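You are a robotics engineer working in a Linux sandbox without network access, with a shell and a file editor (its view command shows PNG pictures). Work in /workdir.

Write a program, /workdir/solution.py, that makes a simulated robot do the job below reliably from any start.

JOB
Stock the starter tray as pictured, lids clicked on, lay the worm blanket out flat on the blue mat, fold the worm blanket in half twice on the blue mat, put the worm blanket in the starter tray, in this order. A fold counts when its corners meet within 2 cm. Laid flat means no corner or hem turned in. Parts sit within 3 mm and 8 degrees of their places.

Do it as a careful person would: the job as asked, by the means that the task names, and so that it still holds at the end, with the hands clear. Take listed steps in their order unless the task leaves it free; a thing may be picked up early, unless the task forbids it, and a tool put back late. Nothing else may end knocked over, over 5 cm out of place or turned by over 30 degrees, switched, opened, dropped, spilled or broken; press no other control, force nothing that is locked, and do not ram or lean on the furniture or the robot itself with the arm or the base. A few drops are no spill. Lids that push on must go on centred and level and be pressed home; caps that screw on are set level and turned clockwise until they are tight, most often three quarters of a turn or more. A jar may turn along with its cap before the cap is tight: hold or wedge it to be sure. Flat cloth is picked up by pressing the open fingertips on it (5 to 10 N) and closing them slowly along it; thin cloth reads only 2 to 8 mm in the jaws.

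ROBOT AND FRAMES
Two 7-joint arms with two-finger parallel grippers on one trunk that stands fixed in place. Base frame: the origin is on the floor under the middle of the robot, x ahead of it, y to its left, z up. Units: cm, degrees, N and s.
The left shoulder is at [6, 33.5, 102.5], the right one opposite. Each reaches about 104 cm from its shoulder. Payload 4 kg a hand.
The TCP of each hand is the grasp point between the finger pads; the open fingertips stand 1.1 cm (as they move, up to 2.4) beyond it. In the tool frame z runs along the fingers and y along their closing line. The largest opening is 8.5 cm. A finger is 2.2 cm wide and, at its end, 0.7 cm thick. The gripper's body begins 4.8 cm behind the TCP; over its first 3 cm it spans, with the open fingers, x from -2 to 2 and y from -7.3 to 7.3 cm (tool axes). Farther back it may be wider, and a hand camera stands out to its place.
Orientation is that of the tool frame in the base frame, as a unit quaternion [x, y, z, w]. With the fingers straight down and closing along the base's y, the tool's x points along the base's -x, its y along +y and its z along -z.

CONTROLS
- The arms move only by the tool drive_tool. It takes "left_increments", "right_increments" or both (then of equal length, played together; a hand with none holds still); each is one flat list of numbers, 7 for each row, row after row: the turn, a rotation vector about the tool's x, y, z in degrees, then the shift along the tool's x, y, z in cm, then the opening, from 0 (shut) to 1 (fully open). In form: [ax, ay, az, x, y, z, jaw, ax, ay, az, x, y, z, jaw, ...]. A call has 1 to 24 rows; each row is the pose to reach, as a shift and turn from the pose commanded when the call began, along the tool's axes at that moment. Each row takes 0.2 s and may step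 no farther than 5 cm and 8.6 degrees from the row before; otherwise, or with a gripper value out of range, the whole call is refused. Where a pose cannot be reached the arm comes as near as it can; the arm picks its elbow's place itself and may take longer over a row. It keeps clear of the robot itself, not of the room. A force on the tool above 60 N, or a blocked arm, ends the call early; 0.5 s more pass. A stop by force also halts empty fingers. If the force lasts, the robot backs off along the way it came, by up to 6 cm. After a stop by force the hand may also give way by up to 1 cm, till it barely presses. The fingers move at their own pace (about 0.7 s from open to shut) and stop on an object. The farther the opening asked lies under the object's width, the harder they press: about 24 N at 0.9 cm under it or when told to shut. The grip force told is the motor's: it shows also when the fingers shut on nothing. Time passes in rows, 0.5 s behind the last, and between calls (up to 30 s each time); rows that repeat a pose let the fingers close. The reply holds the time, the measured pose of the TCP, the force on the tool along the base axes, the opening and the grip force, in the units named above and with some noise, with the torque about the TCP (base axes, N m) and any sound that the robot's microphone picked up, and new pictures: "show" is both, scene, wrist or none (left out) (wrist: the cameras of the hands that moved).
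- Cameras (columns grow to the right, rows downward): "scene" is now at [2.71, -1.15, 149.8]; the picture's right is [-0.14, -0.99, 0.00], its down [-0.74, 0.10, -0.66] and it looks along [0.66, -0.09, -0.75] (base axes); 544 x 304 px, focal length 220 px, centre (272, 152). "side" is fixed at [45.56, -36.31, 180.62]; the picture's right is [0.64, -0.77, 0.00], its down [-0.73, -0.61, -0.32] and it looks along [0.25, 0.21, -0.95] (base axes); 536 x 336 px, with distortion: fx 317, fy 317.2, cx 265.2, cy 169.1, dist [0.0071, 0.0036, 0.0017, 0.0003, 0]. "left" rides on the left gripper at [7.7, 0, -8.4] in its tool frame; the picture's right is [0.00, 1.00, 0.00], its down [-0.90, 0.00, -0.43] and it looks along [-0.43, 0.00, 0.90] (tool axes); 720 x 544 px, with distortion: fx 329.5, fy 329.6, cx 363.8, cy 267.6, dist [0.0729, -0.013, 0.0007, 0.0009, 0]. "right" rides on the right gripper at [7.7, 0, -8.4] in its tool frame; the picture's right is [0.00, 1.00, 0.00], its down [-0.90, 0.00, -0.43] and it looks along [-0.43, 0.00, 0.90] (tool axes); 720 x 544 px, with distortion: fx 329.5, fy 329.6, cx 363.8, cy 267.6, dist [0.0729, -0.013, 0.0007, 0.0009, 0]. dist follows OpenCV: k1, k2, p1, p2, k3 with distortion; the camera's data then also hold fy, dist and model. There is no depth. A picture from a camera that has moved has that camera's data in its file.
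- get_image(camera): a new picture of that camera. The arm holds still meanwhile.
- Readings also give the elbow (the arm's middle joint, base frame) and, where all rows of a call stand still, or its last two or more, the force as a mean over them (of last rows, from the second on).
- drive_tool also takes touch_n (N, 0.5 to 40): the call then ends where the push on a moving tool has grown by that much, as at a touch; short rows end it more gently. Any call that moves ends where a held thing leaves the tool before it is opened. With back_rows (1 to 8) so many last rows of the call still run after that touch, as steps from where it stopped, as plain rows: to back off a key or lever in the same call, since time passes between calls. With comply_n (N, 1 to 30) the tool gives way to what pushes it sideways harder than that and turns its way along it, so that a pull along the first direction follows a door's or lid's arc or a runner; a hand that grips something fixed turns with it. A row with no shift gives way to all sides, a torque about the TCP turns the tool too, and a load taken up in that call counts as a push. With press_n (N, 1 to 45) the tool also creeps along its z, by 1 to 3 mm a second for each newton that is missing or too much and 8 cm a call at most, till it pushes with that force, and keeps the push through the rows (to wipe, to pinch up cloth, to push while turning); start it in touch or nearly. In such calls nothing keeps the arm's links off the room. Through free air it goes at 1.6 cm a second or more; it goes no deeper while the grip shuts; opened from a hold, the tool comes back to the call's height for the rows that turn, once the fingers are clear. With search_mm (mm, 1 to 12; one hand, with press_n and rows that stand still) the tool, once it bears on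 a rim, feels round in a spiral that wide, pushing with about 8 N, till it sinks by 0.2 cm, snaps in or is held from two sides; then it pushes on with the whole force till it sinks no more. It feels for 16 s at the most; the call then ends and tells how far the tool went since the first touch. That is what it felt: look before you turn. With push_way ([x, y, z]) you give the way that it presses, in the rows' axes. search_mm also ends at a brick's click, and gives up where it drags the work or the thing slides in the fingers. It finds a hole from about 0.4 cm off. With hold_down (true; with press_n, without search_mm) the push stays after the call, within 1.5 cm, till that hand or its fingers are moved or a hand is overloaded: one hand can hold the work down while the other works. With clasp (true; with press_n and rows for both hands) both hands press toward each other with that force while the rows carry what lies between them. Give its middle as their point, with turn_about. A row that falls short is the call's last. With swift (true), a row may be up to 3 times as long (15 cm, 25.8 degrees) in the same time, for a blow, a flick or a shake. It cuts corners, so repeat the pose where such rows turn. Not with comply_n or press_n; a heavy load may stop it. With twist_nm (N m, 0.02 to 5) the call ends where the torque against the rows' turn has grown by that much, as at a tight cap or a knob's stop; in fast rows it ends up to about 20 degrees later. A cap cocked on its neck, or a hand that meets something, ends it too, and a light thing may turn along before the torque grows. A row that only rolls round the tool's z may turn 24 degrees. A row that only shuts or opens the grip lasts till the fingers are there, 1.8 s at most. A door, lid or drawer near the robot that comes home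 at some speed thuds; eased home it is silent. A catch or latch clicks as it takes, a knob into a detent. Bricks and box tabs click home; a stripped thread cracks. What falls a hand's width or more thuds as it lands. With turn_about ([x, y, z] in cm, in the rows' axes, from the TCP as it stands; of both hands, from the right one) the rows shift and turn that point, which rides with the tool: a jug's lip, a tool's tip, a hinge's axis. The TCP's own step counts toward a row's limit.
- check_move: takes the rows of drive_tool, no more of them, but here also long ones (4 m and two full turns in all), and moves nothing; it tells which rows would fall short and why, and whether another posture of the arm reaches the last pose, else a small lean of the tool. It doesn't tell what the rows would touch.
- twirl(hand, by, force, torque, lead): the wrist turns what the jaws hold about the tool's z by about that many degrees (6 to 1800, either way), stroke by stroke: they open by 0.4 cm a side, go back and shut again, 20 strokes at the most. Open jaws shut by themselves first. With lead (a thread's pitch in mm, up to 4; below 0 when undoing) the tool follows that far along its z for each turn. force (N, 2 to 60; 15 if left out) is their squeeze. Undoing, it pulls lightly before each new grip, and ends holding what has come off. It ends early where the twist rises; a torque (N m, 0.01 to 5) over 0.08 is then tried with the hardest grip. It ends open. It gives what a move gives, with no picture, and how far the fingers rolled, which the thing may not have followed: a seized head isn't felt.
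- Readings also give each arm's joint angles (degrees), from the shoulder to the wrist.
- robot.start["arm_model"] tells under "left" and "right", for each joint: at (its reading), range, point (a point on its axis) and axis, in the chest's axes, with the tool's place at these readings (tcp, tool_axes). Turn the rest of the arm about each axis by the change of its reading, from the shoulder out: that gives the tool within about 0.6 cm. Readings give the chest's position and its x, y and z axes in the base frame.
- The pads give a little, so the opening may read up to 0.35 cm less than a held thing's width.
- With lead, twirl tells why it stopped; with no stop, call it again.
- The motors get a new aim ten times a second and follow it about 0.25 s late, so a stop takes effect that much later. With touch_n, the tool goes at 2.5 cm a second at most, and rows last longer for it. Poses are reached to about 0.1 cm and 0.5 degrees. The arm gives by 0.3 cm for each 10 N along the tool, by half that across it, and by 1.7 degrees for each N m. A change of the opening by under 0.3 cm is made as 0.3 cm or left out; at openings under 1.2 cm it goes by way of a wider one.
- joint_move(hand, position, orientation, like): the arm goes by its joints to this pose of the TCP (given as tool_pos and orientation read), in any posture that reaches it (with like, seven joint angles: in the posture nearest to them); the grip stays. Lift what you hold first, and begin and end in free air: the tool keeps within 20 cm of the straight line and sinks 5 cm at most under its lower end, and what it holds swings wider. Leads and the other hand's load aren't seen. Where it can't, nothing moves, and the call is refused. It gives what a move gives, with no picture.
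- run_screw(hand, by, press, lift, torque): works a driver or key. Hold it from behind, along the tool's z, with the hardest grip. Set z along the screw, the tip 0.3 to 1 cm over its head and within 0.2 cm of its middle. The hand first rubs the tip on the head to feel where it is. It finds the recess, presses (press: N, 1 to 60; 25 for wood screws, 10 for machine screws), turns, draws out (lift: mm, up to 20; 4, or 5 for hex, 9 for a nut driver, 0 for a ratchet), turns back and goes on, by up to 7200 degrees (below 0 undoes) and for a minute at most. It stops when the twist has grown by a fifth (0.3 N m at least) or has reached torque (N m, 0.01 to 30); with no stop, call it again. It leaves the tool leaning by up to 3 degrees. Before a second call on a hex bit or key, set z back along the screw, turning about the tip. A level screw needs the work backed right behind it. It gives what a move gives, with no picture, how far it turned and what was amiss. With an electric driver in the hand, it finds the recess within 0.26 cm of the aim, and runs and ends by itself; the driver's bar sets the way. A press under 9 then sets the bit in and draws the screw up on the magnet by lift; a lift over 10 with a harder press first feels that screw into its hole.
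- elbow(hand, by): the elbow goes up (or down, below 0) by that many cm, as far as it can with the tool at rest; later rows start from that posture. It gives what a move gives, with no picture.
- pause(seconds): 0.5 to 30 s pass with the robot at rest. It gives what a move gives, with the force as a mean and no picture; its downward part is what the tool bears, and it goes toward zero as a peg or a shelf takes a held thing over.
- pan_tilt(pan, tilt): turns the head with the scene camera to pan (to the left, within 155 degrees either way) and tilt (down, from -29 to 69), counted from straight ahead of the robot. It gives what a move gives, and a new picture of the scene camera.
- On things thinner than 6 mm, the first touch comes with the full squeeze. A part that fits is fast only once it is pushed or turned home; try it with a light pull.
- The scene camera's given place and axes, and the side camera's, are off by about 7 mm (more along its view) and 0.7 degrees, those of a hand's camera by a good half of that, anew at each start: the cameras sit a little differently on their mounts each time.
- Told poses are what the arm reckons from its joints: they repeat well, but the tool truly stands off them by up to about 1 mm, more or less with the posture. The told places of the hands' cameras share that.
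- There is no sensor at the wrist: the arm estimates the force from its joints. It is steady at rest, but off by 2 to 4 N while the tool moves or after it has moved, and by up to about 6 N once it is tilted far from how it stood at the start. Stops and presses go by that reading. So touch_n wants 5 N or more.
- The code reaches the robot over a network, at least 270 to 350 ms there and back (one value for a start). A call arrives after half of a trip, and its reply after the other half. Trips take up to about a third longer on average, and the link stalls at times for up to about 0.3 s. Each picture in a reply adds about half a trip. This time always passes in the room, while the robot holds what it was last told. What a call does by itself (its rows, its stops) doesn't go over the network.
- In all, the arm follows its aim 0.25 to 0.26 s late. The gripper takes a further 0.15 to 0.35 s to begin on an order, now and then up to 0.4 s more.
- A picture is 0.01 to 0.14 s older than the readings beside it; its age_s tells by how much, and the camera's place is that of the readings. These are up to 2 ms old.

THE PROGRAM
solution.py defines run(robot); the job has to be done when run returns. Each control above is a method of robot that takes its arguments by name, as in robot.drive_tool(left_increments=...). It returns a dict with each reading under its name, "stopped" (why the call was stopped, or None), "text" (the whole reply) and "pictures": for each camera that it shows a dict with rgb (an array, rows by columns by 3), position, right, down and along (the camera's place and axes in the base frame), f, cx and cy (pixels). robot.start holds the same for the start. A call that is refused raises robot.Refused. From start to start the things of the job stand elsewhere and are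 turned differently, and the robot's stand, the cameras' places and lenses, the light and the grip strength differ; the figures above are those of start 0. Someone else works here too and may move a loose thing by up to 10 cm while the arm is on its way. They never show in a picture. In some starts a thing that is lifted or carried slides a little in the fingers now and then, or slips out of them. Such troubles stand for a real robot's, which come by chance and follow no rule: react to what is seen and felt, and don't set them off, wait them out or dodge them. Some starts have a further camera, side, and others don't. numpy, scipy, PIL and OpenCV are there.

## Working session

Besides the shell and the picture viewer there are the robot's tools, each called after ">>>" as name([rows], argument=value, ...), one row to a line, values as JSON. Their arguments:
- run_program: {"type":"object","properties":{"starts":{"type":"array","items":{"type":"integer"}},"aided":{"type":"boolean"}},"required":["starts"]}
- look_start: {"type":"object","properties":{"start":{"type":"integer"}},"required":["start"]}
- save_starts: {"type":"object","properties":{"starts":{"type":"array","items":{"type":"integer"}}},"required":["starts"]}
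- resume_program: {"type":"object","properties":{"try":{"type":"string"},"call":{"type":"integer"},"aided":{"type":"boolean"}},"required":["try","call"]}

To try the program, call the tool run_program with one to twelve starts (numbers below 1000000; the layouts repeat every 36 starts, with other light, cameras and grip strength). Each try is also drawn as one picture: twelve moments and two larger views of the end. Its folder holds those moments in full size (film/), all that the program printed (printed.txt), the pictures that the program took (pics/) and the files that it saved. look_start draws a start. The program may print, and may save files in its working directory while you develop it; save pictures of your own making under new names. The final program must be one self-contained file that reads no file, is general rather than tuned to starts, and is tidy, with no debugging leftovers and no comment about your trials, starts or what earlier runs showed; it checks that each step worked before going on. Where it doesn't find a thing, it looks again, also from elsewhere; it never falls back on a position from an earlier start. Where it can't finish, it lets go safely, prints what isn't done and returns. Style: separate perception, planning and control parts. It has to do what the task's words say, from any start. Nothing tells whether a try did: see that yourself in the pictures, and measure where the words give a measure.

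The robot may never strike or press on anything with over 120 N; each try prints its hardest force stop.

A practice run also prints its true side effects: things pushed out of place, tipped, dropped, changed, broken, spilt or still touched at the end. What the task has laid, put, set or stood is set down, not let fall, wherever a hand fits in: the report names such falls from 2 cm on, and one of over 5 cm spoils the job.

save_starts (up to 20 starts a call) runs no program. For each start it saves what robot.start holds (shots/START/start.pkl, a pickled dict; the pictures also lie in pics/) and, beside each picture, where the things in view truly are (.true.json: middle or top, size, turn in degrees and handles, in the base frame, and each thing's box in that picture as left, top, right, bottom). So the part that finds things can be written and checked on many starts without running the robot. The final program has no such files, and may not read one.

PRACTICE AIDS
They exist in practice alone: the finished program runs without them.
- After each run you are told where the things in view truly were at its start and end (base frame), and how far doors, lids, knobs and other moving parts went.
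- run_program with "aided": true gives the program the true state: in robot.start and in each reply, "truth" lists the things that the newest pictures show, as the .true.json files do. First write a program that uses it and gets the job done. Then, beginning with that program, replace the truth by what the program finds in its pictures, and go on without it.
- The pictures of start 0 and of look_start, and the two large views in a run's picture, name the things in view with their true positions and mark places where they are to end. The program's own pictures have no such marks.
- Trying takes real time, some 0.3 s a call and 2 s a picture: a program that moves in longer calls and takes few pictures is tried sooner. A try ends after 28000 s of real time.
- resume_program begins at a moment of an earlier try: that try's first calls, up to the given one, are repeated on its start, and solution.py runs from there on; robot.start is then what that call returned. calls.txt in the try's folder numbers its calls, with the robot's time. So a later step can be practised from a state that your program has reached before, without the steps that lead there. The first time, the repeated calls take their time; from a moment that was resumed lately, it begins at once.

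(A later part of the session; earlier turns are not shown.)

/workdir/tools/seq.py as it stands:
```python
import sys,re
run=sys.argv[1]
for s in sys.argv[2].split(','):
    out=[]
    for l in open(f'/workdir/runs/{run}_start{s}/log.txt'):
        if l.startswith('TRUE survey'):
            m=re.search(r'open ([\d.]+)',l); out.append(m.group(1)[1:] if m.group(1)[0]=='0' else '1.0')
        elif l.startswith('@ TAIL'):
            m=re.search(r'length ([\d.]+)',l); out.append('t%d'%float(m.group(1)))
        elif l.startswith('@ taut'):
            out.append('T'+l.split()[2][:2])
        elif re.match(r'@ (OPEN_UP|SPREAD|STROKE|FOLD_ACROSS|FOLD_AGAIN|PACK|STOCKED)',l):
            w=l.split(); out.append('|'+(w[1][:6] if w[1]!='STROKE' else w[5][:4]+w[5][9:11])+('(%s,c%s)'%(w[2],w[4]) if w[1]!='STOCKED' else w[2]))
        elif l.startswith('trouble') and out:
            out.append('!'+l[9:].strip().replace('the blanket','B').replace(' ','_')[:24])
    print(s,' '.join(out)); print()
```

```bash
cd /workdir; python tools/seq.py 031 48,49,50,51,52,53,54,55,56,57,58,59 2>&1 | cut -c1-1500
```

```text
48 .25 |OPEN_U(t51,c23) t38 T40 .54 |SPREAD(t134,c49) T30 .79 |wipe(t185,c67) .89 |wipe(t201,c74) .91 |unro_u(t217,c81) .7 |wipe(t233,c88) .86 |wipe(t250,c95) .95 |wipe(t269,c102) !stopped_in_row_10_(left_ .94 |unro_u(t292,c113) .85 |wipe(t306,c119) .91 |wipe(t324,c126) .97 |wipe(t342,c133) .97 |unro_u(t359,c140) .88 |wipe(t372,c146) .94 |wipe(t389,c153) .98 |SPREAD(t407,c161) T35 .94 |wipe(t454,c178) .97 |wipe(t469,c185) .99 |FOLD_A(t485,c192) !stopped_in_row_3_(right_ |FOLD_A(t523,c205) .51 |PACK(t584,c232) .27 !B_does_not_lie_as_it_sho .27 |OPEN_U(t606,c245) t38 T40 .5 |SPREAD(t687,c270) T32 .8 |wipe(t742,c288) .9 |wipe(t758,c295) .93 |wipe(t776,c302) .97 |wipe(t792,c309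) .99 |unro_u(t809,c316) .96 |wipe(t823,c322) .99 |unro_u(t838,c329) .95 |wipe(t851,c335) .99 |FOLD_A(t869,c342) |FOLD_A(t904,c354) .5 |PACK(t959,c377) .34 !B_does_not_lie_as_it_sho .34 |OPEN_U(t980,c390) !stopped_in_row_17_(right .18 |OPEN_U(t1023,c406) !the_fingers_did_not_catc .19 |OPEN_U(t1058,c422) !the_fingers_did_not_catc .19 |OPEN_U(t1096,c438) !the_fingers_did_not_catc .19 |OPEN_U(t1129,c454) t27

49 .25 |OPEN_U(t53,c23) t36 t37 T37 t41 t41 !B's_lowest_point_could_n .18 |OPEN_U(t254,c95) t28 t48 T40 .52 |SPREAD(t387,c137) !stopped_in_row_4_(right_ T35 .95 |wipe(t440,c155) .99 |FOLD_A(t455,c162) |FOLD_A(t487,c174) .51 |PACK(t555,c201) .25 .26 .26 .26 |OPEN_U(t632,c241) t39 T36 t38 T40 .55 |SPREAD(t760,c283) T32 .69 |SPREAD(t824,c302) T30 .67 |SPREAD(t880,c321) !stopped_in_row_3_(right_ T30 .69 |OPEN_U(t930,c340) !stopped_in_row_1_(left_h t30 !stopped_in_row_12_(right

50 .24 |OPEN_U(t56,c23) t29 t44 T40 .55 |SPREAD(t188,c66) T32 .85 |SPREAD(t240,c85) !stopped_in_row_4_(right_ .87 |wipe(t276,c100) .97 |wipe(t294,c107) .99 |unro_o(t311,c114) .98 |wipe(t326,c120) .99 |unro_u(t343,c127) .94 |wipe(t357,c133) .99 |unro_o(t376,c140) .99 |FOLD_A(t389,c146) |FOLD_A(t428,c158) .52 !the_lower_layer_was_not_ |FOLD_A(t470,c178) .5 |dres(t472,c180) .5 |dres(t491,c188) .5 |dres(t502,c194) .5 !B_does_not_lie_as_it_sho .5 |OPEN_U(t525,c207) t40 T38 t43 T40 .55 |SPREAD(t662,c249) T35 .86 |SPREAD(t710,c267) T35 .83 |wipe(t756,c284) .94 |wipe(t772,c291) .98 |unro_o(t790,c298) .97 |wipe(t804,c304) .99 |unro_u(t822,c311) .93 |wipe(t835,c317) .99 |unro_o(t854,c324) .98 |wipe(t868,c330) 1.0 |unro_u(t883,c337) .95 |wipe(t897,c343) .99 |unro_o(t917,c350) .98 |wipe(t931,c356) 1.0 |unro_u(t948,c363) .94 |SPREAD(t961,c370) !stopped_in_row_4_(left_h .9 |SPREAD(t999,c386) T34 .84 |wipe(t1050,c404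) .91 |wipe(t1066,c411) .89 |unro_u(t1084,c418) .67 |OPEN_U(t1102,c425) t39 T37 t46 T40 .57 |SPREAD(t1236,c467) !B_is_not_where_it_was_se .57 |SPREAD(t1254,c479) !B_is_not_where_it_was_se .57 |OPEN_U(t1273,c490)

51 .22 |OPEN_U(t53,c23) t29 t47 T40 .47 |SPREAD(t188,c65) T34 .51 |OPEN_U(t234,c83) t39 T40 .49 |SPREAD(t317,c109) T35 .32 |OPEN_U(t362,c126) !the_fingers_did_not_catc .31 |OPEN_U(t402,c142) t29 t46 t47 T40 .56 |OPEN_U(t566,c196) t46 T40 .55 |OPEN_U(t648,c221) t45 T40 .55 |OPEN_U(t733,c246) t31 t46 T40 .54 |SPREAD(t863,c289) T32 .92 |wipe(t922,c307) 1.0 |wipe(t939,c314) 1.0 |FOLD_A(t956,c321)

52 .24 |OPEN_U(t54,c23) t35 t47 T40 .57 |SPREAD(t176,c66) T33 .82 |wipe(t223,c84) .9 |wipe(t240,c91) .93 |wipe(t256,c98) .97 |wipe(t272,c105) .98 |unro_u(t290,c112) .88 |wipe(t309,c120) .99 |unro_u(t327,c127) .93 |wipe(t345,c135) .98 |wipe(t361,c142) 1.0 |unro_u(t379,c149) .98 |wipe(t398,c157) 1.0 |unro_u(t414,c164) .96 |wipe(t433,c172) 1.0 |SPREAD(t452,c180) !stopped_in_row_6_(left_h !the_fingers_did_not_catc .96 |SPREAD(t495,c200) T35 .9 |wipe(t540,c217) .98 |unro_u(t556,c224) .94 |wipe(t569,c230) .98 |unro_u(t585,c237) .94 |wipe(t598,c243) .98 |unro_u(t617,c250) .89 |wipe(t631,c256) .99 |unro_u(t650,c263) .93 |wipe(t664,c269) .99 |unro_u(t683,c276) .93 |wipe(t696,c282) .99 |unro_u(t714,c289) .94 |wipe(t727,c295) .99 |SPREAD(t745,c303) T33 .94 |wipe(t798,c321) .98 |unro_u(t814,c328) .91 |wipe(t828,c334) .97 |unro_u(t845,c341) .93 |wipe(t858,c347) .98 |unro_u(t876,c354) .87 |wipe(t890,c360) .97 |unro_u(t908,c367) .92 |wipe(t922,c373) .96 |unro_u(t940,c380) .88 |wipe(t955,c386) .97 |unro_u(t974,c393) .86 |wipe(t988,c399) .96 |SPREAD(t1005,c407) !stopped_in_row_4_(left_h T34 .95 |wipe(t1083,c426) 1.0 |unro_u(t1099,c433) .93 |wipe(t1112,c439) .99 |unro_u(t1130,c446) .93 |wipe(t1144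,c452) .98 |unro_u(t1163,c459) .92 |wipe(t1176,c465) .99 |unro_u(t1192,c472) .93 |wipe(t1206,c478) .99 |unro_u(t1224,c485) .93 |wipe(t1238,c491) 1.0 |unro_u(t1254,c498) .96 |wipe(t1267,c504) .99 |SPREAD(t1283,c512) T35 .92 |wipe(t1339,c529) .97 |unro_u(t1354,c536) .9 |wipe(t1368,c542)

53 .23 |OPEN_U(t54,c23) t30 t44 T40 .53 |SPREAD(t176,c66) !stopped_in_row_2_(left_h T35 .92 |wipe(t232,c84) .97 |wipe(t250,c91) .98 |unro_o(t266,c98) .99 |wipe(t279,c104) .99 |unro_u(t297,c111) .97 |wipe(t310,c117) .99 |unro_o(t325,c124) 1.0 |wipe(t338,c130) 1.0 |FOLD_A(t355,c137) |FOLD_A(t393,c149) .52 |PACK(t452,c172) .34 !B_does_not_lie_as_it_sho .34 |OPEN_U(t475,c185) t33 t37 T34 t37 T33 t37 T35 !two_opposite_corners_wer .23 |OPEN_U(t724,c266) t34 t46 T40 .55 |SPREAD(t850,c308) !stopped_in_row_3_(right_ T35 .93 |wipe(t909,c326) 1.0 |unro_u(t924,c333) .97 |wipe(t942,c341) .97 |unro_u(t957,c348) .96 |wipe(t974,c356) .98 |unro_u(t989,c363) .95 |wipe(t1006,c371) .97 |unro_u(t1022,c378) .94 |wipe(t1039,c386)

54 .22 |OPEN_U(t54,c23) t39 T37 t36 t46 T40 .55 |SPREAD(t225,c79) T35 .43 |OPEN_U(t270,c96) t40 T40 .53 |SPREAD(t355,c122) T32 .83 |wipe(t405,c140) .92 |wipe(t421,c147) .93 |unro_o(t438,c154) .91 |wipe(t452,c160) .98 |wipe(t470,c167) .93 |unro_u(t487,c174) .8 |wipe(t503,c180) .92 |wipe(t522,c187) .97 |wipe(t539,c194) .97 |unro_o(t559,c201) .88 |wipe(t575,c207) .96 |wipe(t593,c214) .97 |unro_u(t609,c221) .89 |SPREAD(t625,c228) T35 .86 |wipe(t678,c245) .91 |wipe(t696,c252) .9 |unro_u(t713,c259) .75 |wipe(t730,c265) .88 |wipe(t747,c272) .96 |unro_u(t766,c279) .83 |wipe(t781,c285) .91 |wipe(t799,c292) .96 |unro_o(t816,c299) .91 |wipe(t830,c305) .98 |unro_u(t848,c312) .91 |wipe(t862,c318) .98 |FOLD_A(t879,c325) |FOLD_A(t916,c337) .5 |dres(t921,c340) .5 |dres(t935,c346) .5 |PACK(t1014,c376)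 .26 !B_does_not_lie_as_it_sho .26 |OPEN_U(t1036,c389) t36 t40

55 .23 |OPEN_U(t54,c23) t40 T38 t40 T40 .52 |SPREAD(t189,c66) !stopped_in_row_2_(right_ T31 .79 |wipe(t242,c85) .85 |wipe(t260,c92) .9 |wipe(t276,c99) .91 |unro_o(t292,c106) .81 |wipe(t307,c112) .91 |wipe(t327,c119) .91 |unro_u(t344,c126) .73 |wipe(t360,c132) .86 |wipe(t380,c139) .93 |wipe(t399,c146) .95 |unro_u(t416,c153) .86 |wipe(t431,c159) .9 |wipe(t448,c166) .95 |OPEN_U(t467,c173) t43 T40 .56 |SPREAD(t550,c199) !the_fingers_did_not_catc .56 |SPREAD(t592,c218) T35 .87 |wipe(t644,c235) .88 |wipe(t660,c242) .88 |unro_u(t677,c249) .72 |wipe(t694,c256) .82 |wipe(t712,c263) .86 |wipe(t731,c270) .92 |wipe(t747,c277) .9 |unro_u(t766,c284) .79 |wipe(t782,c290) .88 |wipe(t802,c297) .94 |wipe(t820,c304) .98 |unro_u(t838,c311) .94 |wipe(t851,c317) .99 |FOLD_A(t866,c324) !stopped_in_row_2_(left_h |FOLD_A(t905,c337) .5 !the_lower_layer_was_not_ |FOLD_A(t947,c357) .5 !the_lower_layer_was_not_ |FOLD_A(t992,c380) .48 |dres(t994,c382) .48 |dres(t1013,c390) .48 |dres(t1026,c396) .48 !B_does_not_lie_as_it_sho .48 |OPEN_U(t1048,c409) t41 T38 t39 T36 t38 T35 t43

56 .22 |OPEN_U(t51,c23) t35 t43 T40 .56 |SPREAD(t176,c66) T33 .79 |wipe(t246,c84) .88 |wipe(t265,c91) .9 |unro_u(t284,c98) .76 |wipe(t301,c105) .88 |wipe(t320,c112) .98 |unro_u(t338,c119) .96 |wipe(t351,c125) .99 |FOLD_A(t367,c132) |FOLD_A(t406,c144) .51 !the_lower_layer_was_not_ |FOLD_A(t456,c164) .49 |PACK(t518,c190) .26 .26 .26 .26 |OPEN_U(t597,c230) t37 T40 .54 |OPEN_U(t678,c254) !stopped_in_row_3_(left_h t45 T40 .56 |SPREAD(t756,c281) !stopped_in_row_7_(left_h T34 .9 |wipe(t826,c300) .98 |wipe(t842,c307) .98 |unro_u(t858,c314) .96 |wipe(t878,c322) .98 |wipe(t894,c329) .98 |unro_u(t912,c336) .96 |wipe(t932,c344) .98 |wipe(t951,c351) .99 |unro_u(t967,c358) .94 |wipe(t986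,c366) .99 |unro_u(t1005,c373) .94 |wipe(t1024,c381) .99 |unro_u(t1044,c388) .95 |SPREAD(t1064,c397) !stopped_in_row_3_(left_h T35 .91 |wipe(t1113,c415) .98 |wipe(t1128,c422) .99 |FOLD_A(t1145,c429) |FOLD_A(t1183,c441) .52 |dres(t1187,c444) .53 !B_does_not_lie_as_it_sho .53 |OPEN_U(t1212,c457)

57 .23 |OPEN_U(t51,c23) t38 T35 t40 T36 t38 T36 t40 T36 !two_opposite_corners_wer .24 |OPEN_U(t289,c107) t31 t44 T40 .56 |SPREAD(t417,c150) !stopped_in_row_3_(left_h T31 .8 |SPREAD(t479,c170) !the_fingers_did_not_catc .74 |wipe(t529,c188) .87 |wipe(t546,c195) .93 |wipe(t564,c202) .98 |FOLD_A(t580,c209) |FOLD_A(t620,c221) .5 !the_lower_layer_was_not_ |FOLD_A(t667,c241) .5 |dres(t669,c243) .5 |dres(t681,c249) .51 |dres(t699,c257) .51 |PACK(t774,c287) .26 !B_does_not_lie_as_it_sho .26 |OPEN_U(t796,c300) t45 T40 .56 |SPREAD(t871,c325) T35 .93 |wipe(t928,c342) .99 |unro_u(t945,c349) .96 |wipe(t960,c355) 1.0 |FOLD_A(t978,c362) |FOLD_A(t1016,c374) .52 !the_lower_layer_was_not_ |FOLD_A(t1060,c394) .5 |dres(t1062,c396) .51 |dres(t1080,c404) .51 |dres(t1092,c410) .51

58 .22 |OPEN_U(t53,c23) t43 t43 T40 .54 |SPREAD(t167,c61) !stopped_in_row_3_(left_h T31 .82 |wipe(t224,c80) .94 |wipe(t240,c87) .96 |unro_u(t258,c94) .78 |wipe(t276,c101) .9 |wipe(t293,c108) .98 |wipe(t312,c115) .99 |wipe(t328,c122) 1.0 |FOLD_A(t345,c129) |FOLD_A(t384,c141) .5 |PACK(t450,c167) .26 .26 !B_does_not_lie_as_it_sho .26 .26 |OPEN_U(t520,c202) t40 !stopped_in_row_12_(left_ .41 |OPEN_U(t594,c226) t34 t38 T36 t39 T35 t35 T35 !two_opposite_corners_wer .21 |OPEN_U(t836,c310) !stopped_in_row_8_(right_ .24 |OPEN_U(t873,c324) t26 t41

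59 .22 |OPEN_U(t54,c23) t34 t46 T40 .56 |SPREAD(t176,c66) T34 .92 |wipe(t227,c84) .98 |FOLD_A(t243,c91) |FOLD_A(t276,c103) .51 |PACK(t344,c130) .25 !B_does_not_lie_as_it_sho .25 |OPEN_U(t366,c143) t40 T40 .54 |SPREAD(t449,c168) !stopped_in_row_3_(left_h T35 .8 |SPREAD(t506,c187) T35 .94 |wipe(t560,c204) .98 |FOLD_A(t576,c211) |FOLD_A(t607,c223) .5 !the_lower_layer_was_not_ |FOLD_A(t648,c243) .49 |dres(t651,c245) .49 |dres(t668,c253) .49 |dres(t681,c259) .49 |dres(t694,c265) .49 |dres(t706,c271) !the_corners_of_the_first .49 |OPEN_U(t728,c282) t37 !stopped_in_row_2_(right_ T39 t45 T40 .51 |SPREAD(t871,c328) !stopped_in_row_5_(right_ T34 .83 |wipe(t925,c346) .97 |unro_u(t942,c353) .94 |wipe(t955,c359) .99 |unro_u(t972,c366) .93 |wipe(t987,c372) .98 |wipe(t1004,c379) 1.0 |unro_u(t1020,c386) .94 |wipe(t1033,c392) .99 |unro_u(t1049,c399) .93 |wipe(t1063,c405) .98 |wipe(t1080,c412) .99 |unro_u(t1096,c419) .96 |wipe(t1110,c425) .99 |SPREAD(t1126,c433) !stopped_in_row_3_(right_ .93 |SPREAD(t1167,c449) T33 .87 |wipe(t1214,c467)
```

```bash
cd /workdir; cat tools/offs.py; python tools/offs.py 031 48,49,50,51,52,53,54,55,56,57,58,59 2>&1 | cut -c1-300
```

```text
# true corner offsets relative to the top corner, after fold 1 / fold 2 / pack
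import sys,re,numpy as np
np.set_printoptions(precision=1,suppress=True,linewidth=200,sign='+',floatmode='fixed')
run=sys.argv[1]
for s in sys.argv[2].split(','):
    ev=None; out=[]; order=None; last=None; held=[]
    for l in open(f'/workdir/runs/{run}_start{s}/log.txt'):
        if l.startswith('@ STROKE') and 'dres' in l: ev='dress'
        if l.startswith('@ held'): held+=re.findall(r'([lr])\[[^]]*7[45]\.\d?\s*\] w([\d.]+)',l)
        if l.startswith('@ breadth'): held.append(('b',l.split()[2]))
        if l.startswith('@ laid') and order is not None: ev='laid'
        if l.startswith('@ FOLD_ACROSS') and last is not None:
            c=last; m=c.mean(0); order=[int(np.argmax((c-m)[:,:2]@d)) for d in((1,1),(1,-1),(-1,-1),(-1,1))]; held=[]
            print(s,'flat',seen)
        if l.startswith('@ OPEN_UP'): order=None; ev=None
        if l.startswith('TRUE survey') and '[[' in l:
            last=np.array(eval(re.search(r'\[\[.*?\]\]',l).group(0))); op=float(re.search(r'open ([\d.]+)',l).group(1))
        if l.startswith('@ SEEN'):
            seen=re.sub(r' true.*','',l[7:].strip())
            if ev and order is not None:
                c=last[order]   # FL FR NR NL
                if op>0.4: d=f"far {c[1]-c[0]} near {c[2]-c[3]}"; e=max(np.linalg.norm((c[1]-c[0])[:2]),np.linalg.norm((c[2]-c[3])[:2]))
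                else:
                    d=' '.join(f'{n}{q[:2]-c[:,:2].mean(0)}z{q[2]-74.3:.1f}' for n,q in zip(('FL','FR','NR','NL'),c)); e=np.linalg.norm(c[:,None,:2]-c[:,:2],axis=-1).max()
                print('   ',ev,op,'%.1f'%e,d,'|',''.join(a+b+' ' for a,b in held),re.search(r'len \[.*?\]',seen).group(0) if 'len' in seen else '', re.search(r'mis \[.*?\]',seen).group(0) if 'mis' in seen else ''); held=[]
            ev=None
48 flat t485 cover 0.997 len [27.2, 36.2, 27.4, 37.7] skew 1.0 gap [0.6, 1.2] mis [1.0, 19.2, 19.2] at [69.9, 9.9] -0
    laid 0.51 0.5 far [+0.1 -0.2 -0.1] near [-0.5 -0.2 -0.1] | l0.24 r0.24  len [27.5, 18.6, 27.7, 18.8] mis [18.6, 0.4, 13.8]
    laid 0.27 4.2 FL[-0.7 +0.8]z0.6 FR[-1.0 +1.4]z0.0 NR[+2.0 -1.5]z0.1 NL[-0.2 -0.6]z0.4 | l0.24 b25.2 l0.24 r0.4  len [15.2, 18.0, 13.8, 20.6] mis [19.2, 13.5, 3.5]
48 flat t869 cover 0.999 len [27.1, 37.0, 27.3, 37.4] skew 0.3 gap [0.7, 0.5] mis [0.6, 18.9, 18.9] at [70.0, 9.1] -1
    laid 0.5 0.8 far [+0.6 +0.5 -0.2] near [-0.2 +0.0 -0.2] | l0.29 r0.29  len [27.6, 18.4, 27.8, 18.6] mis [18.8, 0.5, 13.9]
    laid 0.34 12.7 FL[-1.0 +4.6]z0.1 FR[+6.2 -4.6]z0.0 NR[-4.0 -5.8]z0.0 NL[-1.3 +5.7]z0.4 | l0.24 b26.7 l0.24 r0.4  len [22.8, 19.0, 17.0, 24.3] mis [18.2, 10.3, 9.7]
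49 flat t455 cover 0.992 len [27.1, 37.5, 27.1, 36.7] skew 0.8 gap [0.3, 0.6] mis [0.5, 19.0, 19.0] at [68.6, 10.4] -1
    laid 0.51 1.0 far [+0.8 -0.6 +0.1] near [+0.3 -0.3 -0.1] | l0.19 r0.19  len [27.5, 18.8, 27.6, 18.5] mis [18.7, 0.9, 13.7]
    laid 0.25 1.1 FL[-0.1 -0.4]z0.8 FR[+0.4 +0.5]z0.5 NR[+0.2 -0.1]z0.1 NL[-0.6 +0.0]z0.0 | l0.31 b24.9 r0.68  len [13.5, 18.4, 13.7, 18.6] mis [18.8, 13.8, 0.4]
    laid 0.26 1.6 FL[-0.2 -0.5]z0.9 FR[+0.7 +0.4]z0.6 NR[+0.3 +0.1]z0.2 NL[-0.9 +0.1]z0.2 | l0.31 r0.31  len [13.3, 18.5, 13.9, 18.5] mis [18.7, 14.0, 0.6]
50 flat t389 cover 0.991 len [26.8, 37.5, 26.8, 37.2] skew 0.8 gap [0.6, 0.7] mis [0.6, 19.0, 19.0] at [70.8, 10.6] -5
    laid 0.52 1.4 far [+0.8 +1.1 -1.3] near [-0.2 -0.8 -0.5] | l0.23 r0.23  len [27.3, 18.8, 27.3, 18.6] mis [18.6, 0.5, 13.4]
    dress 0.5 2.8 far [+1.4 +1.2 -1.2] near [-2.2 -1.8 -0.4] | l0.23 b27.2  len [27.1, 18.7, 27.5, 18.5] mis [18.7, 2.1, 13.6]
    dress 0.5 3.0 far [+1.4 +1.4 -1.2] near [-2.4 -1.8 -0.4] |  len [27.4, 18.9, 27.3, 18.4] mis [18.8, 1.8, 13.5]
    dress 0.5 2.9 far [+1.3 +1.4 -1.2] near [-2.3 -1.7 -0.4] |  len [27.4, 18.9, 27.2, 18.4] mis [18.8, 1.7, 13.5]
51 flat t956 cover 1.010 len [27.2, 37.2, 27.6, 37.5] skew 0.1 gap [0.4, 0.2] mis [0.5, 19.0, 19.0] at [69.8, 9.2] 0
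53 flat t355 cover 1.010 len [27.3, 37.2, 27.5, 37.4] skew 0.0 gap [0.9, 0.7] mis [0.7, 18.9, 18.9] at [69.9, 10.2] 2
    laid 0.52 1.1 far [+0.0 -0.2 -0.6] near [-0.8 +0.8 -1.0] | l0.25 r0.25  len [27.6, 18.7, 27.7, 18.7] mis [18.5, 0.5, 13.8]
    laid 0.34 13.2 FL[-0.9 +5.6]z1.5 FR[+6.7 -3.3]z1.3 NR[-5.7 -6.7]z0.0 NL[-0.2 +4.5]z0.0 | l0.25 b26.5 l0.25 r0.25  len [22.7, 18.5, 17.3, 24.2] mis [18.7, 10.0, 9.4]
54 flat t879 cover 0.986 len [26.9, 37.6, 26.9, 37.1] skew 0.4 gap [1.8, 1.7] mis [1.3, 19.1, 19.1] at [68.9, 11.4] 3
    laid 0.5 5.7 far [-0.5 +0.8 +0.5] near [-4.7 +3.2 -1.0] | l0.24 r0.2  len [28.2, 18.8, 27.4, 18.3] mis [18.9, 0.9, 14.3]
    dress 0.5 6.0 far [-0.6 +0.8 +0.4] near [-4.8 +3.6 -0.5] |  len [28.2, 18.8, 27.1, 18.1] mis [19.1, 0.9, 14.3]
    dress 0.5 6.0 far [-0.6 +0.8 +0.5] near [-4.6 +3.9 -0.6] |  len [28.0, 18.6, 27.4, 18.1] mis [19.1, 0.9, 14.1]
    laid 0.26 4.3 FL[+0.2 +0.5]z0.4 FR[-0.5 +1.8]z0.9 NR[+1.8 +0.1]z0.2 NL[-1.6 -2.4]z0.0 | l0.27 b25.4 l0.27 r0.31  len [14.7, 17.9, 13.5, 19.6] mis [19.3, 13.8, 1.9]
55 flat t866 cover 0.998 len [27.3, 37.2, 27.3, 36.6] skew 0.3 gap [0.4, 0.7] mis [0.6, 18.7, 18.7] at [68.6, 9.2] 1
    laid 0.5 0.9 far [+0.9 -0.1 -0.9] near [-0.3 +0.6 -1.8] | l0.28 r0.24  len [27.6, 18.5, 27.5, 18.6] mis [18.7, 0.7, 13.7]
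    dress 0.48 1.9 far [+1.9 -0.2 -0.2] near [-0.9 +0.4 -1.6] | l0.2 b27.6 l0.2 b27.0  len [26.6, 18.4, 27.6, 18.1] mis [19.1, 1.7, 13.7]
    dress 0.48 1.3 far [+1.2 -0.4 -0.2] near [-0.9 +0.4 -1.6] |  len [26.6, 18.4, 27.6, 18.2] mis [19.0, 1.7, 13.7]
    dress 0.48 1.3 far [+1.2 -0.4 -0.2] near [-0.4 +0.4 -1.3] |  len [26.8, 18.4, 27.6, 18.3] mis [18.9, 1.7, 13.7]
56 flat t367 cover 1.005 len [27.3, 37.5, 27.5, 36.8] skew 0.5 gap [0.3, 0.3] mis [0.4, 19.0, 19.0] at [68.8, 8.0] 0
    laid 0.51 0.6 far [+0.6 -0.2 -1.3] near [-0.1 +0.5 -1.5] | l0.24 r0.24  len [27.8, 18.6, 27.9, 18.6] mis [18.6, 0.6, 14.0]
    laid 0.26 3.4 FL[-0.4 +0.1]z1.6 FR[+1.2 +0.2]z0.2 NR[+1.2 -0.6]z0.0 NL[-2.1 +0.2]z0.0 | l0.24 b27.3 l0.33 b24.6 l0.33 r0.24  len [15.1, 18.6, 14.5, 18.4] mis [18.8, 12.8, 1.5]
    laid 0.26 2.7 FL[-0.8 +0.1]z1.9 FR[+1.1 +0.1]z0.4 NR[+1.2 -0.1]z0.2 NL[-1.5 -0.2]z0.2 | l0.39 r0.36  len [14.5, 18.3, 14.1, 18.6] mis [18.9, 13.2, 1.3]
56 flat t1145 cover 0.992 len [27.1, 37.2, 27.2, 36.8] skew 0.1 gap [1.2, 1.2] mis [1.1, 18.7, 18.7] at [69.6, 9.2] -0
    laid 0.52 3.7 far [-3.6 +0.9 +0.9] near [-1.9 -0.5 -0.2] | l0.27 r0.24  len [29.0, 18.4, 27.6, 19.3] mis [18.8, 2.6, 15.1]
    dress 0.53 5.8 far [-4.4 +1.0 +1.0] near [-4.8 -3.2 -0.1] |  len [31.7, 19.7, 27.8, 17.7] mis [19.5, 4.4, 17.8]
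57 flat t580 cover 0.991 len [26.8, 37.5, 27.3, 36.6] skew 0.7 gap [0.8, 1.2] mis [0.6, 19.0, 19.0] at [68.7, 8.5] -1
    laid 0.5 1.0 far [+0.7 -0.7 -1.0] near [+0.4 -0.2 -0.5] | l0.21 r0.23  len [27.9, 18.9, 27.7, 18.6] mis [18.6, 0.6, 14.0]
    dress 0.5 2.5 far [+1.7 -1.1 -0.9] near [-2.0 -1.5 -0.7] | l0.21 b28.1  len [27.4, 18.6, 27.6, 19.4] mis [18.6, 1.5, 13.7]
    dress 0.51 2.5 far [+0.2 +0.4 -0.9] near [-2.0 -1.5 -0.7] |  len [27.5, 19.0, 27.3, 18.5] mis [18.7, 1.5, 13.6]
    dress 0.51 1.9 far [+0.2 +0.4 -0.9] near [-1.3 -1.4 -0.6] |  len [27.5, 19.0, 27.4, 18.5] mis [18.7, 1.1, 13.6]
    laid 0.26 4.1 FL[-0.2 -0.1]z1.4 FR[-0.4 +0.6]z0.0 NR[+2.2 -1.1]z1.1 NL[-1.5 +0.6]z0.0 | l0.21 b24.7 r0.32  len [15.8, 18.2, 13.6, 19.0] mis [19.0, 13.7, 2.0]
57 flat t978 cover 1.008 len [27.4, 37.1, 27.2, 37.5] skew 0.2 gap [0.3, 0.2] mis [0.4, 19.0, 19.0] at [69.8, 8.8] 0
    laid 0.52 0.3 far [+0.3 -0.1 -1.2] near [+0.2 -0.1 -0.6] | l0.21 r0.21  len [27.4, 18.8, 27.8, 18.9] mis [18.4, 0.6, 13.9]
    dress 0.51 2.6 far [-0.2 +1.1 -1.2] near [-2.2 -1.4 -0.5] | l0.21 b27.9  len [27.6, 18.9, 27.5, 18.5] mis [18.7, 1.5, 13.7]
    dress 0.51 2.3 far [-0.2 +1.1 -1.2] near [-1.7 -1.5 -0.4] |  len [27.7, 18.9, 27.5, 18.6] mis [18.6, 1.6, 13.8]
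    dress 0.51 1.9 far [-0.2 +1.0 -1.2] near [-1.1 -1.5 -0.2] |  len [27.7, 18.9, 27.5, 18.5] mis [18.7, 1.0, 13.8]
58 flat t345 cover 1.007 len [27.4, 36.9, 27.3, 37.5] skew 0.6 gap [0.2, 0.3] mis [0.3, 19.0, 19.0] at [69.9, 7.3] -0
    laid 0.5 0.9 far [+0.8 +0.5 -0.9] near [+0.3 +0.6 -1.2] | l0.24 r0.24  len [28.2, 17.7, 27.3, 18.7] mis [19.5, 1.2, 14.3]
    laid 0.26 1.6 FL[-0.2 -0.6]z1.3 FR[+0.7 +0.2]z0.4 NR[+0.4 +0.2]z0.0 NL[-0.9 +0.2]z0.0 | l0.37 b25.4 l0.37 r0.37  len [14.2, 18.8, 13.4, 18.7] mis [18.5, 13.9, 0.8]
    laid 0.26 0.9 FL[-0.3 -0.4]z1.5 FR[+0.4 +0.1]z0.5 NR[+0.2 +0.3]z0.3 NL[-0.4 +0.1]z0.2 | l0.31 r0.41  len [13.8, 18.6, 13.3, 18.6] mis [18.6, 14.0, 2.1]
59 flat t243 cover 0.987 len [27.0, 37.5, 27.0, 36.6] skew 1.2 gap [0.6, 1.1] mis [0.6, 19.0, 19.0] at [68.2, 9.7] 3
    laid 0.51 0.4 far [+0.0 -0.4 +0.0] near [+0.1 -0.1 -0.1] | l0.19 r0.19  len [27.4, 18.7, 27.5, 18.6] mis [18.6, 0.3, 13.6]
    laid 0.25 3.3 FL[+0.4 +1.2]z0.0 FR[+0.6 +0.7]z0.0 NR[+0.4 -0.4]z0.0 NL[-1.4 -1.6]z0.1 | l0.41 b25.4 r0.19  len [13.8, 17.0, 14.9, 20.5] mis [20.2, 13.5, 2.2]
59 flat t576 cover 0.996 len [27.1, 36.7, 27.4, 37.3] skew 0.1 gap [0.7, 0.6] mis [0.6, 18.8, 18.8] at [68.3, 10.5] 0
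    laid 0.5 1.6 far [-0.7 -1.4 +0.9] near [+0.2 -0.1 -0.1] | l0.19 r0.19  len [27.5, 18.8, 27.7, 18.6] mis [18.6, 0.8, 13.8]
    dress 0.49 4.0 far [+3.1 -2.6 +0.7] near [-0.4 +0.5 -0.2] | l0.24 b27.7  len [27.4, 18.7, 27.6, 18.7] mis [18.5, 2.8, 13.7]
    dress 0.49 4.0 far [+3.1 -2.6 +0.7] near [-0.4 +0.5 -0.2] |  len [27.5, 18.7, 27.6, 18.8] mis [18.5, 2.8, 13.7]
    dress 0.49 4.0 far [+3.1 -2.6 +0.7] near [-0.4 +0.5 -0.2] |  len [27.3, 18.6, 27.6, 18.7] mis [18.6, 2.7, 13.7]
    dress 0.49 4.0 far [+3.1 -2.6 +0.7] near [-0.4 +0.5 -0.2] |  len [26.9, 18.6, 27.9, 18.8] mis [18.6, 2.7, 14.0]
    dress 0.49 4.0 far [+3.1 -2.6 +0.7] near [-0.4 +0.5 -0.2] |  len [27.3, 18.7, 27.7, 18.8] mis [18.5, 2.8, 13.8]
```

```bash
cd /workdir; cat src/00_head.py src/30_cloth.py
```

```text
"""Stock the starter tray, then lay out, fold twice and pack the worm blanket.

Parts of this file: geometry, perception (pictures in, places out), planning (places in,
poses out), control (poses in, robot calls out) and the job's steps.
Units are cm, degrees and N; places are in the robot's base frame.
"""
from dataclasses import dataclass, replace
from itertools import combinations, permutations, product

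import cv2
import numpy as np
from scipy.ndimage import binary_fill_holes, distance_transform_edt, map_coordinates
from scipy.optimize import least_squares
from scipy.spatial import ConvexHull
from scipy.spatial.transform import Rotation

# ======================================================================== geometry

UP = np.array([0.0, 0.0, 1.0])
HANDS = ("left", "right")
SIDE = {"left": 1, "right": -1}
OTHER = {"left": "right", "right": "left"}


def unit(v):
    v = np.asarray(v, float)
    return v / np.maximum(np.linalg.norm(v, axis=-1, keepdims=True), 1e-9)


def dist(a, b):
    return np.linalg.norm(np.asarray(a, float) - np.asarray(b, float), axis=-1)


def heading(v):
    return np.degrees(np.arctan2(v[1], v[0]))


def way(angle):
    return np.array([np.cos(np.radians(angle)), np.sin(np.radians(angle))])


def wrap(angle, period=360):
    return (angle + period / 2) % period - period / 2


def square(v):
    """v turned a quarter to the left."""
    return np.array([-v[1], v[0]])


def cross2(a, b):
    return a[..., 0] * b[..., 1] - a[..., 1] * b[..., 0]


def xyz(p, z):
    """The point, or the points, p at height z."""
    p = np.asarray(p, float)
    return np.concatenate([p[..., :2], np.full(p.shape[:-1] + (1,), z, float)], axis=-1)


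def turn(axis, angle):
    return Rotation.from_rotvec(np.radians(angle) * unit(axis)).as_matrix()


def ramp(x, low, high):
    """0 at low, 1 at high, linear in between."""
    return np.clip((x - low) / (high - low), 0, 1)


def grid(xs, ys):
    return np.stack(np.meshgrid(xs, ys, indexing="ij"), axis=-1)

# ======================================================================== perception: mat and blanket

CELL = 0.1                  # of the charts, which show the table from straight above
MAT_THICK = 0.2
LONG, SHORT = 37.2, 27.2    # the blanket's hems
FLAT, HALVED, QUARTERED = (SHORT, LONG), (27.3, 18.5), (13.9, 18.5)     # its depth and width, step by step


@dataclass
class Mat:
    centre: np.ndarray
    half: np.ndarray        # half its depth and half its width
    angle: float
    z: float

    @property
    def axes(self):
        return np.array([way(self.angle), square(way(self.angle))])

    def at(self, ahead, left):
        return self.centre + np.array([ahead, left]) @ self.axes

    def local(self, p):
        """How far ahead of the middle and to the left of it p lies."""
        return (p[..., :2] - self.centre) @ self.axes.T

    def margin(self, p):
        """How far inside the mat's border p lies."""
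        return (self.half - np.abs(self.local(p))).min(axis=-1)

    def border(self):
        """Points along the straight parts of the border, and the outward ways there."""
        runs = np.linspace(-0.88, 0.88, 30)
        sides = [(s, t, s, 0) for s in (1, -1) for t in runs] + [(t, s, 0, s) for s in (1, -1) for t in runs]
        sides = np.array(sides)
        return xyz(self.centre + (sides[:, :2] * self.half) @ self.axes, self.z), xyz(sides[:, 2:] @ self.axes, 0)


def chart_places(low, high):
    return grid(np.arange(low[0], high[0], CELL), np.arange(low[1], high[1], CELL))


def patches(mask, places, thinnest=3):
    """Outlines of the patches of a chart, the largest first; thinnest is in cells."""
    mask = cv2.morphologyEx(mask.astype(np.uint8), cv2.MORPH_OPEN, np.ones((thinnest, thinnest)))
    contours = sorted(cv2.findContours(mask, cv2.RETR_EXTERNAL, cv2.CHAIN_APPROX_NONE)[0], key=cv2.contourArea)
    return [places[c[:, 0, 1], c[:, 0, 0]] for c in reversed(contours)]


def area(polygon):
    """Positive for a polygon that runs counterclockwise."""
    return cross2(polygon, np.roll(polygon, -1, axis=0)).sum() / 2


def find_mat(view, z, region):
    places = chart_places(region[::2], region[1::2])
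    blue = view.sample(view.paint("blue"), view.project(xyz(places, z))) > 0.5
    large = [patch for patch in patches(blue, places) if abs(area(patch)) > 60]
    if not large:
        return None
    centre, size, angle = cv2.minAreaRect(np.concatenate(large).astype(np.float32))
    if min(size) < SHORT or max(size) < LONG:
        return None
    size = size if abs(wrap(angle, 180)) <= 45 else size[::-1]
    return Mat(np.array(centre), np.array(size) / 2, wrap(angle, 90), z)


def seat_on_mat(mat, seated, unseated):
    """From the mat's border as a seated camera and another one see it: the exact mat, and the other's seat."""
    def unpack(x):
        for view in unseated:
            view.remount(x[:6])
        return Mat(x[6:8], x[8:10], x[10], mat.z)

    def marks_of(view, points, outward, span):
        uv = view.project(points)
        normals = unit(view.project(points + 0.1 * outward) - uv)
        pixels, strength = view.edges(uv, normals, span)
        inside, outside = (pixels + s * 3 * normals for s in (-1, 1))
        good = ((strength > 0.04) & (view.sample(view.paint("blue"), inside) > 0.5)
                & (view.sample(view.paint("white"), outside) > 0.5) & (view.sample(view.hsv[..., 2], outside) > 0.45))
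        return view, good, pixels[good], normals[good]

    def residuals(x):
        points = unpack(x).border()[0]
        return np.concatenate([((view.project(points[good]) - pixels) * normals).sum(axis=-1)
                               for view, good, pixels, normals in marks] + [2 * x[:6]])

    x = np.r_[np.zeros(6), mat.centre, mat.half, mat.angle]
    for span in (12, 4):
        marks = [marks_of(view, *unpack(x).border(), span) for view in seated + unseated]
        fit = least_squares(residuals, x, loss="soft_l1", f_scale=0.5)
        x = fit.x
    if min(good.sum() for _, good, _, _ in marks) < 25 or np.median(np.abs(fit.fun)) > 0.6:
        return None
    return unpack(x), x[:6]


def warmth(view, places, z):
    """How much redder than blue the picture is at these places; greenish things count as cold."""
    red, green, blue = np.moveaxis(view.sample(view.rgb, view.project(xyz(places, z))) + 0.01, -1, 0)
    return cv2.GaussianBlur(np.log(red / blue), (0, 0), 0.8) * (red > 0.98 * green)


class BlanketFinder:
    """Finds the blanket by its warm colour. The tray is of a like colour and is looked into apart."""

    def __init__(self, mat, rings):
        self.mat = mat
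        self.rings = rings

    def chart(self, view, places):
        """At which of the places the blanket lies; the blue mat allows a lower threshold."""
        z = self.mat.z + 0.3
        foot = tray_corners(self.rings)
        rim = xyz(foot, z + TRAY_WALL) - view.place
        hidden = ConvexHull(np.concatenate([foot, (view.place + rim * (z - view.place[2]) / rim[:, 2:])[:, :2]]))
        clear = (places @ hidden.equations[:, :2].T + hidden.equations[:, 2] > 0.5).any(axis=-1)
        return clear & (warmth(view, places, z) > np.where(self.mat.margin(places) > 0.3, 0.14, 0.3))

    def outline(self, view):
        """The outline on and about the mat, or None."""
        mat = self.mat
        places = chart_places(mat.centre - mat.half - (3, 12), mat.centre + mat.half + (3, 8))
        found = patches(self.chart(view, places), places)
        return Outline(found[0], view, mat.z + 0.3) if found and abs(area(found[0])) > 40 else None

    def packet(self, view):
        """The outline in the tray's big bay, or None."""
        middle, along, inward = tray_frame(self.rings)
        places = middle + chart_places((-9.8, 4.0), (9.8, 28.8)) @ [along, inward]
        warm = np.clip(200 * warmth(view, places, self.mat.z + 0.8), 0, 255).astype(np.uint8)
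        mask = cv2.threshold(warm, 0, 1, cv2.THRESH_OTSU)[1] > 0
        found = patches(binary_fill_holes(mask), places, 15)
        distinct = found and not mask.all() and np.median(warm[mask]) - np.median(warm[~mask]) > 45
        return Outline(found[0], view, self.mat.z + 0.8) if distinct and abs(area(found[0])) > 60 else None

    def edge(self, view, place, inward):
        """Where the edge near place really is, looking along inward; None if there is none."""
        depths = np.arange(2.5, -2.5, -0.02)
        lines = place + grid(depths, np.linspace(-1, 1, 21)) @ [inward, square(inward)]
        end = int(np.median(self.chart(view, lines).argmin(axis=0)))
        return place + depths[end] * inward if end else None

    def tip(self, view, place, inward):
        """The outermost point near place, or else the edge there; None if there is neither."""
        places = chart_places(place - 4, place + 4)
        for ring in patches(self.chart(view, places), places)[:1]:
            out = (place - ring) @ inward - 0.25 * np.abs(cross2(ring - place, inward))
            tip = ring[out > out.max() - 0.2].mean(axis=0) - 0.1 * inward
            if dist(tip, place) < 2.2:
                return tip
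        return self.edge(view, place, inward)

    def corner(self, view, place, inward, sideways):
        """Where the two edges near place really meet, looking along inward and sideways; None if they don't."""
        first, second = self.edge(view, place + 2.2 * sideways, inward), self.edge(view, place + 2 * inward, sideways)
        if first is None or second is None:
            return None
        return place + (first - place) @ inward * inward + (second - place) @ sideways * sideways

    def breadth(self, view, place, inward):
        """From end to end along the edge at place, a little inside it."""
        runs = np.arange(5, 17, CELL)
        lines = [place + grid(np.arange(2.5, 4, CELL), side * runs) @ [inward, square(inward)] for side in (1, -1)]
        return sum(runs[np.argmin(self.chart(view, line).mean(axis=0) > 0.5)] for line in lines)


@dataclass
class Corner:
    place: np.ndarray
    inward: np.ndarray      # halfway between its two edges
    flaw: float             # 0 for a sharp right angle with straight edges
    index: int              # along the outline


class Outline:
    """The blanket from above, as a view shows it at height z: points running counterclockwise, one CELL apart."""

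    def __init__(self, contour, view, z):
        self.view, self.z = view, z
        ring = cv2.approxPolyDP(contour.astype(np.float32), 0.9 * CELL, True)[:, 0].astype(float)
        ring = ring if area(ring) > 0 else ring[::-1]
        ring = np.concatenate([ring, ring[:1]])
        run = np.r_[0, np.cumsum(dist(ring[1:], ring[:-1]))]
        steps = np.arange(0, run[-1], CELL)
        self.points = np.stack([np.interp(steps, run, ring[:, k]) for k in (0, 1)], axis=-1)
        self.centre = self.points.mean(axis=0)
        self.cover = area(self.points) / (LONG * SHORT)
        self._origin = self.points.min(axis=0) - 1
        cells = np.round((self.points - self._origin) / CELL).astype(np.int32)
        filled = cv2.fillPoly(np.zeros(cells.max(axis=0) + 10, np.uint8), [cells[:, ::-1].copy()], 1)
        self._depths = CELL * (distance_transform_edt(filled) - distance_transform_edt(1 - filled) - 0.5)

    def stretch(self, start, stop):
        """The points from one index to another, counterclockwise."""
        count = len(self.points)
        return self.points[np.arange(start, start + (stop - start) % count + 1) % count]

    def corner(self, index):
        place = self.points[index]
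        edges, feet, wobble = [], [], 0
        for part in (self.stretch(index + 8, index + 55), self.stretch(index - 55, index - 8)):
            foot = part.mean(axis=0)
            edge = np.linalg.svd(part - foot, full_matrices=False)[2][0]
            edges.append(edge * np.sign(edge @ (foot - place)))
            feet.append(foot)
            wobble = max(wobble, np.abs(cross2(part - foot, edge)).max())
        inward = unit(square(edges[0]) - square(edges[1]) + edges[0] + edges[1])
        blunt = max(cross2(edges[0], place - feet[0]), 0) + max(cross2(place - feet[1], edges[1]), 0)
        angle = (heading(edges[1]) - heading(edges[0])) % 360
        return Corner(place, inward, abs(angle - 90) / 15 + wobble / 0.25 + blunt / 0.3, index)

    def corners(self):
        """All that sticks out at less than 130 degrees, in order along the outline."""
        back, on = (np.roll(self.points, k, axis=0) - self.points for k in (25, -25))
        angles = np.degrees(np.arctan2(cross2(on, back), (on * back).sum(axis=-1))) % 360
        kept = []
        for index in np.argsort(angles):
            if angles[index] < 130 and all(dist(self.points[index], self.points[k]) > 3 for k in kept):
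                kept.append(index)
        return [self.corner(index) for index in sorted(kept)]

    def outermost(self, angle):
        return self.corner((self.points @ way(angle)).argmax())

    def ends(self):
        """The two points that lie farthest apart, the left one first."""
        hull = ConvexHull(self.points).vertices
        pair = max(combinations(hull, 2), key=lambda pair: dist(*self.points[list(pair)]))
        ends = [replace(self.corner(index), inward=unit(self.centre - self.points[index])) for index in pair]
        return sorted(ends, key=lambda end: -end.place[1])

    def depth(self, places):
        """How far inside the outline the places lie."""
        cells = ((places - self._origin) / CELL).reshape(-1, 2)
        return map_coordinates(self._depths, cells.T, order=1, mode="nearest").reshape(np.shape(places)[:-1])

    def inside(self):
        """Places well inside the outline."""
        places = chart_places(self.points.min(axis=0), self.points.max(axis=0))[::15, ::15].reshape(-1, 2)
        return places[self.depth(places) > 1.5]

    def shade(self, places):
        return self.view.sample(self.view.grey, self.view.project(xyz(places, self.z)))

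    def shade_lines(self, band, border):
        """For each line along a band of places: how much darker it is than either neighbour, on the blanket."""
        shade, inside = self.shade(band), self.depth(band[:, 3:-3]) > border
        return np.array([((beside - shade[:, 3:-3]) * inside).mean(axis=0) for beside in (shade[:, :-6], shade[:, 6:])])

    def shadowed(self, place):
        """Whether something that is turned over casts a shadow on the blanket near place."""
        places = chart_places(place - 1.8, place + 1.8)
        shade = self.shade(places)[self.depth(places) > 0.2]
        return np.percentile(shade, 1) < np.median(shade) - 0.2

    def setback(self, corner, along, inward):
        """How far inside a corner the upper layer's hem passes, by the shadow that it casts along a side."""
        depths = np.arange(-1, 4.5, 0.08)
        band = grid(np.arange(1, 9, CELL), depths)
        bands = [corner + band @ [along + slope * inward, inward] for slope in np.arange(-0.16, 0.17, 0.02)]
        inner = np.array([self.shade_lines(band, 0.6).mean(axis=0) for band in bands])
        outer = np.array([self.shade_lines(band, 0.22).min(axis=0) for band in bands])
        darkness, grain = np.maximum(inner, outer).max(axis=0), np.median(np.abs(inner[:, len(depths) // 2:]))
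        return max(depths[3 + darkness.argmax()] + 0.25, 0) if darkness.max() > 0.008 + 3 * grain else 0.0

    def seam(self, peak, toward):
        """How sharp a line runs over the blanket, some way from a corner and about toward another."""
        band = grid(np.arange(9, 18, CELL), np.arange(-2.2, 2.2, 0.08))
        return max(np.abs(self.shade_lines(peak + band @ [along, square(along)], 0.65).mean(axis=0)).max()
                   for along in way(heading(toward - peak) + np.arange(-20, 20.1, 1.0)).T)

    def long_chords(self):
        return [(a, b) for a, b in permutations(self.corners(), 2) if LONG - 8 < dist(a.place, b.place) < LONG + 2]

    def outer_hems(self):
        """Long hems along the outline, as (corner, corner, doubt)."""
        return [(a, b, self.bulge(a, b)) for a, b in self.long_chords() if self.bulge(a, b) < 4.5]

    def has_whole_hem(self):
        return any(dist(a.place, b.place) + bulge > LONG - 1.9 and max(a.flaw, b.flaw) < 5
                   for a, b, bulge in self.outer_hems())

    def upper_hems(self):
        """Of the blanket doubled along its diagonal: long hems that run over it, in the same form."""
        seams = [(a, b, self.seam(a.place, b.place)) for a, b in self.long_chords() if a.place[0] > b.place[0] + 7]
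        return [(a, b, 0.3 / seam) for a, b, seam in seams if seam > 0.012]

    def bulge(self, a, b):
        """How far the outline strays from the straight line between two corners."""
        return np.abs(cross2(self.stretch(a.index, b.index) - a.place, unit(b.place - a.place))).max()


def stray(off):
    """The cost of points that lie by off outside a line; dents count little."""
    return np.where(off > 0, np.minimum(off, 1.5), np.minimum(-off, 0.35)).sum(axis=-1)


def straight_part(points, facing):
    """The line along which most of a side runs, as (outward way, its reach that way)."""
    ways = way(facing + np.arange(-15, 15.1, 0.25)).T
    reaches = ways @ points[::3].T
    lines = np.percentile(reaches, np.arange(35, 100, 5), axis=1)
    cost = stray(reaches - lines[..., None])
    best = np.unravel_index(cost.argmin(), cost.shape)
    return ways[best[1]], lines[best]


def meeting_points(lines):
    return np.array([np.linalg.solve(*map(np.array, zip(lines[k - 1], lines[k]))) for k in range(4)])


class Sheet:
    """An outline taken as a rectangle that lies about square to the robot.

    Corners count counterclockwise from the far left one, and so do the sides that begin at them.
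    """

    def __init__(self, outline):
        self.outline = outline
        self.angle = wrap(cv2.minAreaRect(outline.points.astype(np.float32))[2], 90)
        self.corners = [replace(outline.outermost(angle), inward=-way(angle))
                        for angle in self.angle + np.arange(45, 360, 90)]
        self.places = np.array([corner.place for corner in self.corners])
        self.sides = [outline.stretch(self.corners[k].index, self.corners[(k + 1) % 4].index) for k in range(4)]
        self.lines = [straight_part(side, self.angle + 90 * k + 90) for k, side in enumerate(self.sides)]
        self.outward = np.array([outward for outward, _ in self.lines])
        self.frame = meeting_points(self.lines)
        self.left, self.near, self.right, self.far = (self.frame + np.roll(self.frame, -1, axis=0)) / 2

    def lengths(self):
        return dist(self.frame, np.roll(self.frame, -1, axis=0))

    def unevenness(self, k):
        """How the shade varies inward from a side; a plain hem is even, a rolled one is not."""
        side = self.sides[k][len(self.sides[k]) // 8:][:len(self.sides[k]) * 3 // 4 + 1]
        return self.outline.shade(side[:, None] - np.arange(0.4, 4, CELL)[:, None] * self.outward[k]).mean(axis=0).std()

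    def whole_lines(self):
        """The sides of the whole flat blanket, set where they share most with the plain hems."""
        trust = 1 / (0.005 + np.array([self.unevenness(k) for k in range(4)]))

        def pair(k, outward):
            span = FLAT[1 - k]
            reaches = self.outline.centre @ outward + span / 2 + np.arange(-6, 6, CELL)[:, None]
            cost = np.average([stray(self.sides[k][::3] @ outward - reaches),
                               stray(reaches - span - self.sides[k + 2][::3] @ outward)], 0, trust[k::2])
            reach = reaches[cost.argmin(), 0]
            return cost.min(), (outward, reach), (-outward, span - reach)

        fits = [[pair(k, way(angle + 90 * k + 90)) for k in (0, 1)] for angle in self.angle + np.arange(-12, 12.1, 0.5)]
        across, ahead = min(fits, key=lambda fit: fit[0][0] + fit[1][0])
        return [across[1], ahead[1], across[2], ahead[2]]

    def notch(self, lines):
        """Where the outline falls short of these sides the most: (place on it, way from the sides to there)."""
        points, notches = self.outline.points, []
        for corner, side, (outward, reach) in zip(meeting_points(lines), self.sides, lines):
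            place = points[dist(points, corner).argmin()]
            notches.append((place, (place - corner) * (self.outline.depth(corner) < 0)))
            depths = np.maximum(reach - side @ outward, 1e-3)
            middle = int(np.average(np.arange(len(side)), weights=depths ** 4))
            notches.append((side[middle], -1.25 * depths[middle] * outward))
        return max(notches, key=lambda notch: np.linalg.norm(notch[1]))

    def slack(self, size):
        """By how much the frame differs from a rectangle of that depth and width."""
        return max(*np.abs(self.lengths() - np.tile(size, 2)), np.ptp(dist(self.frame[:2], self.frame[2:])) / 2)

    def misfit(self, size):
        """By how much the outline does."""
        return max(self.slack(size), *(np.abs((side - corner) @ outward).max()
                                       for side, corner, outward in zip(self.sides, self.frame, self.outward)))
```

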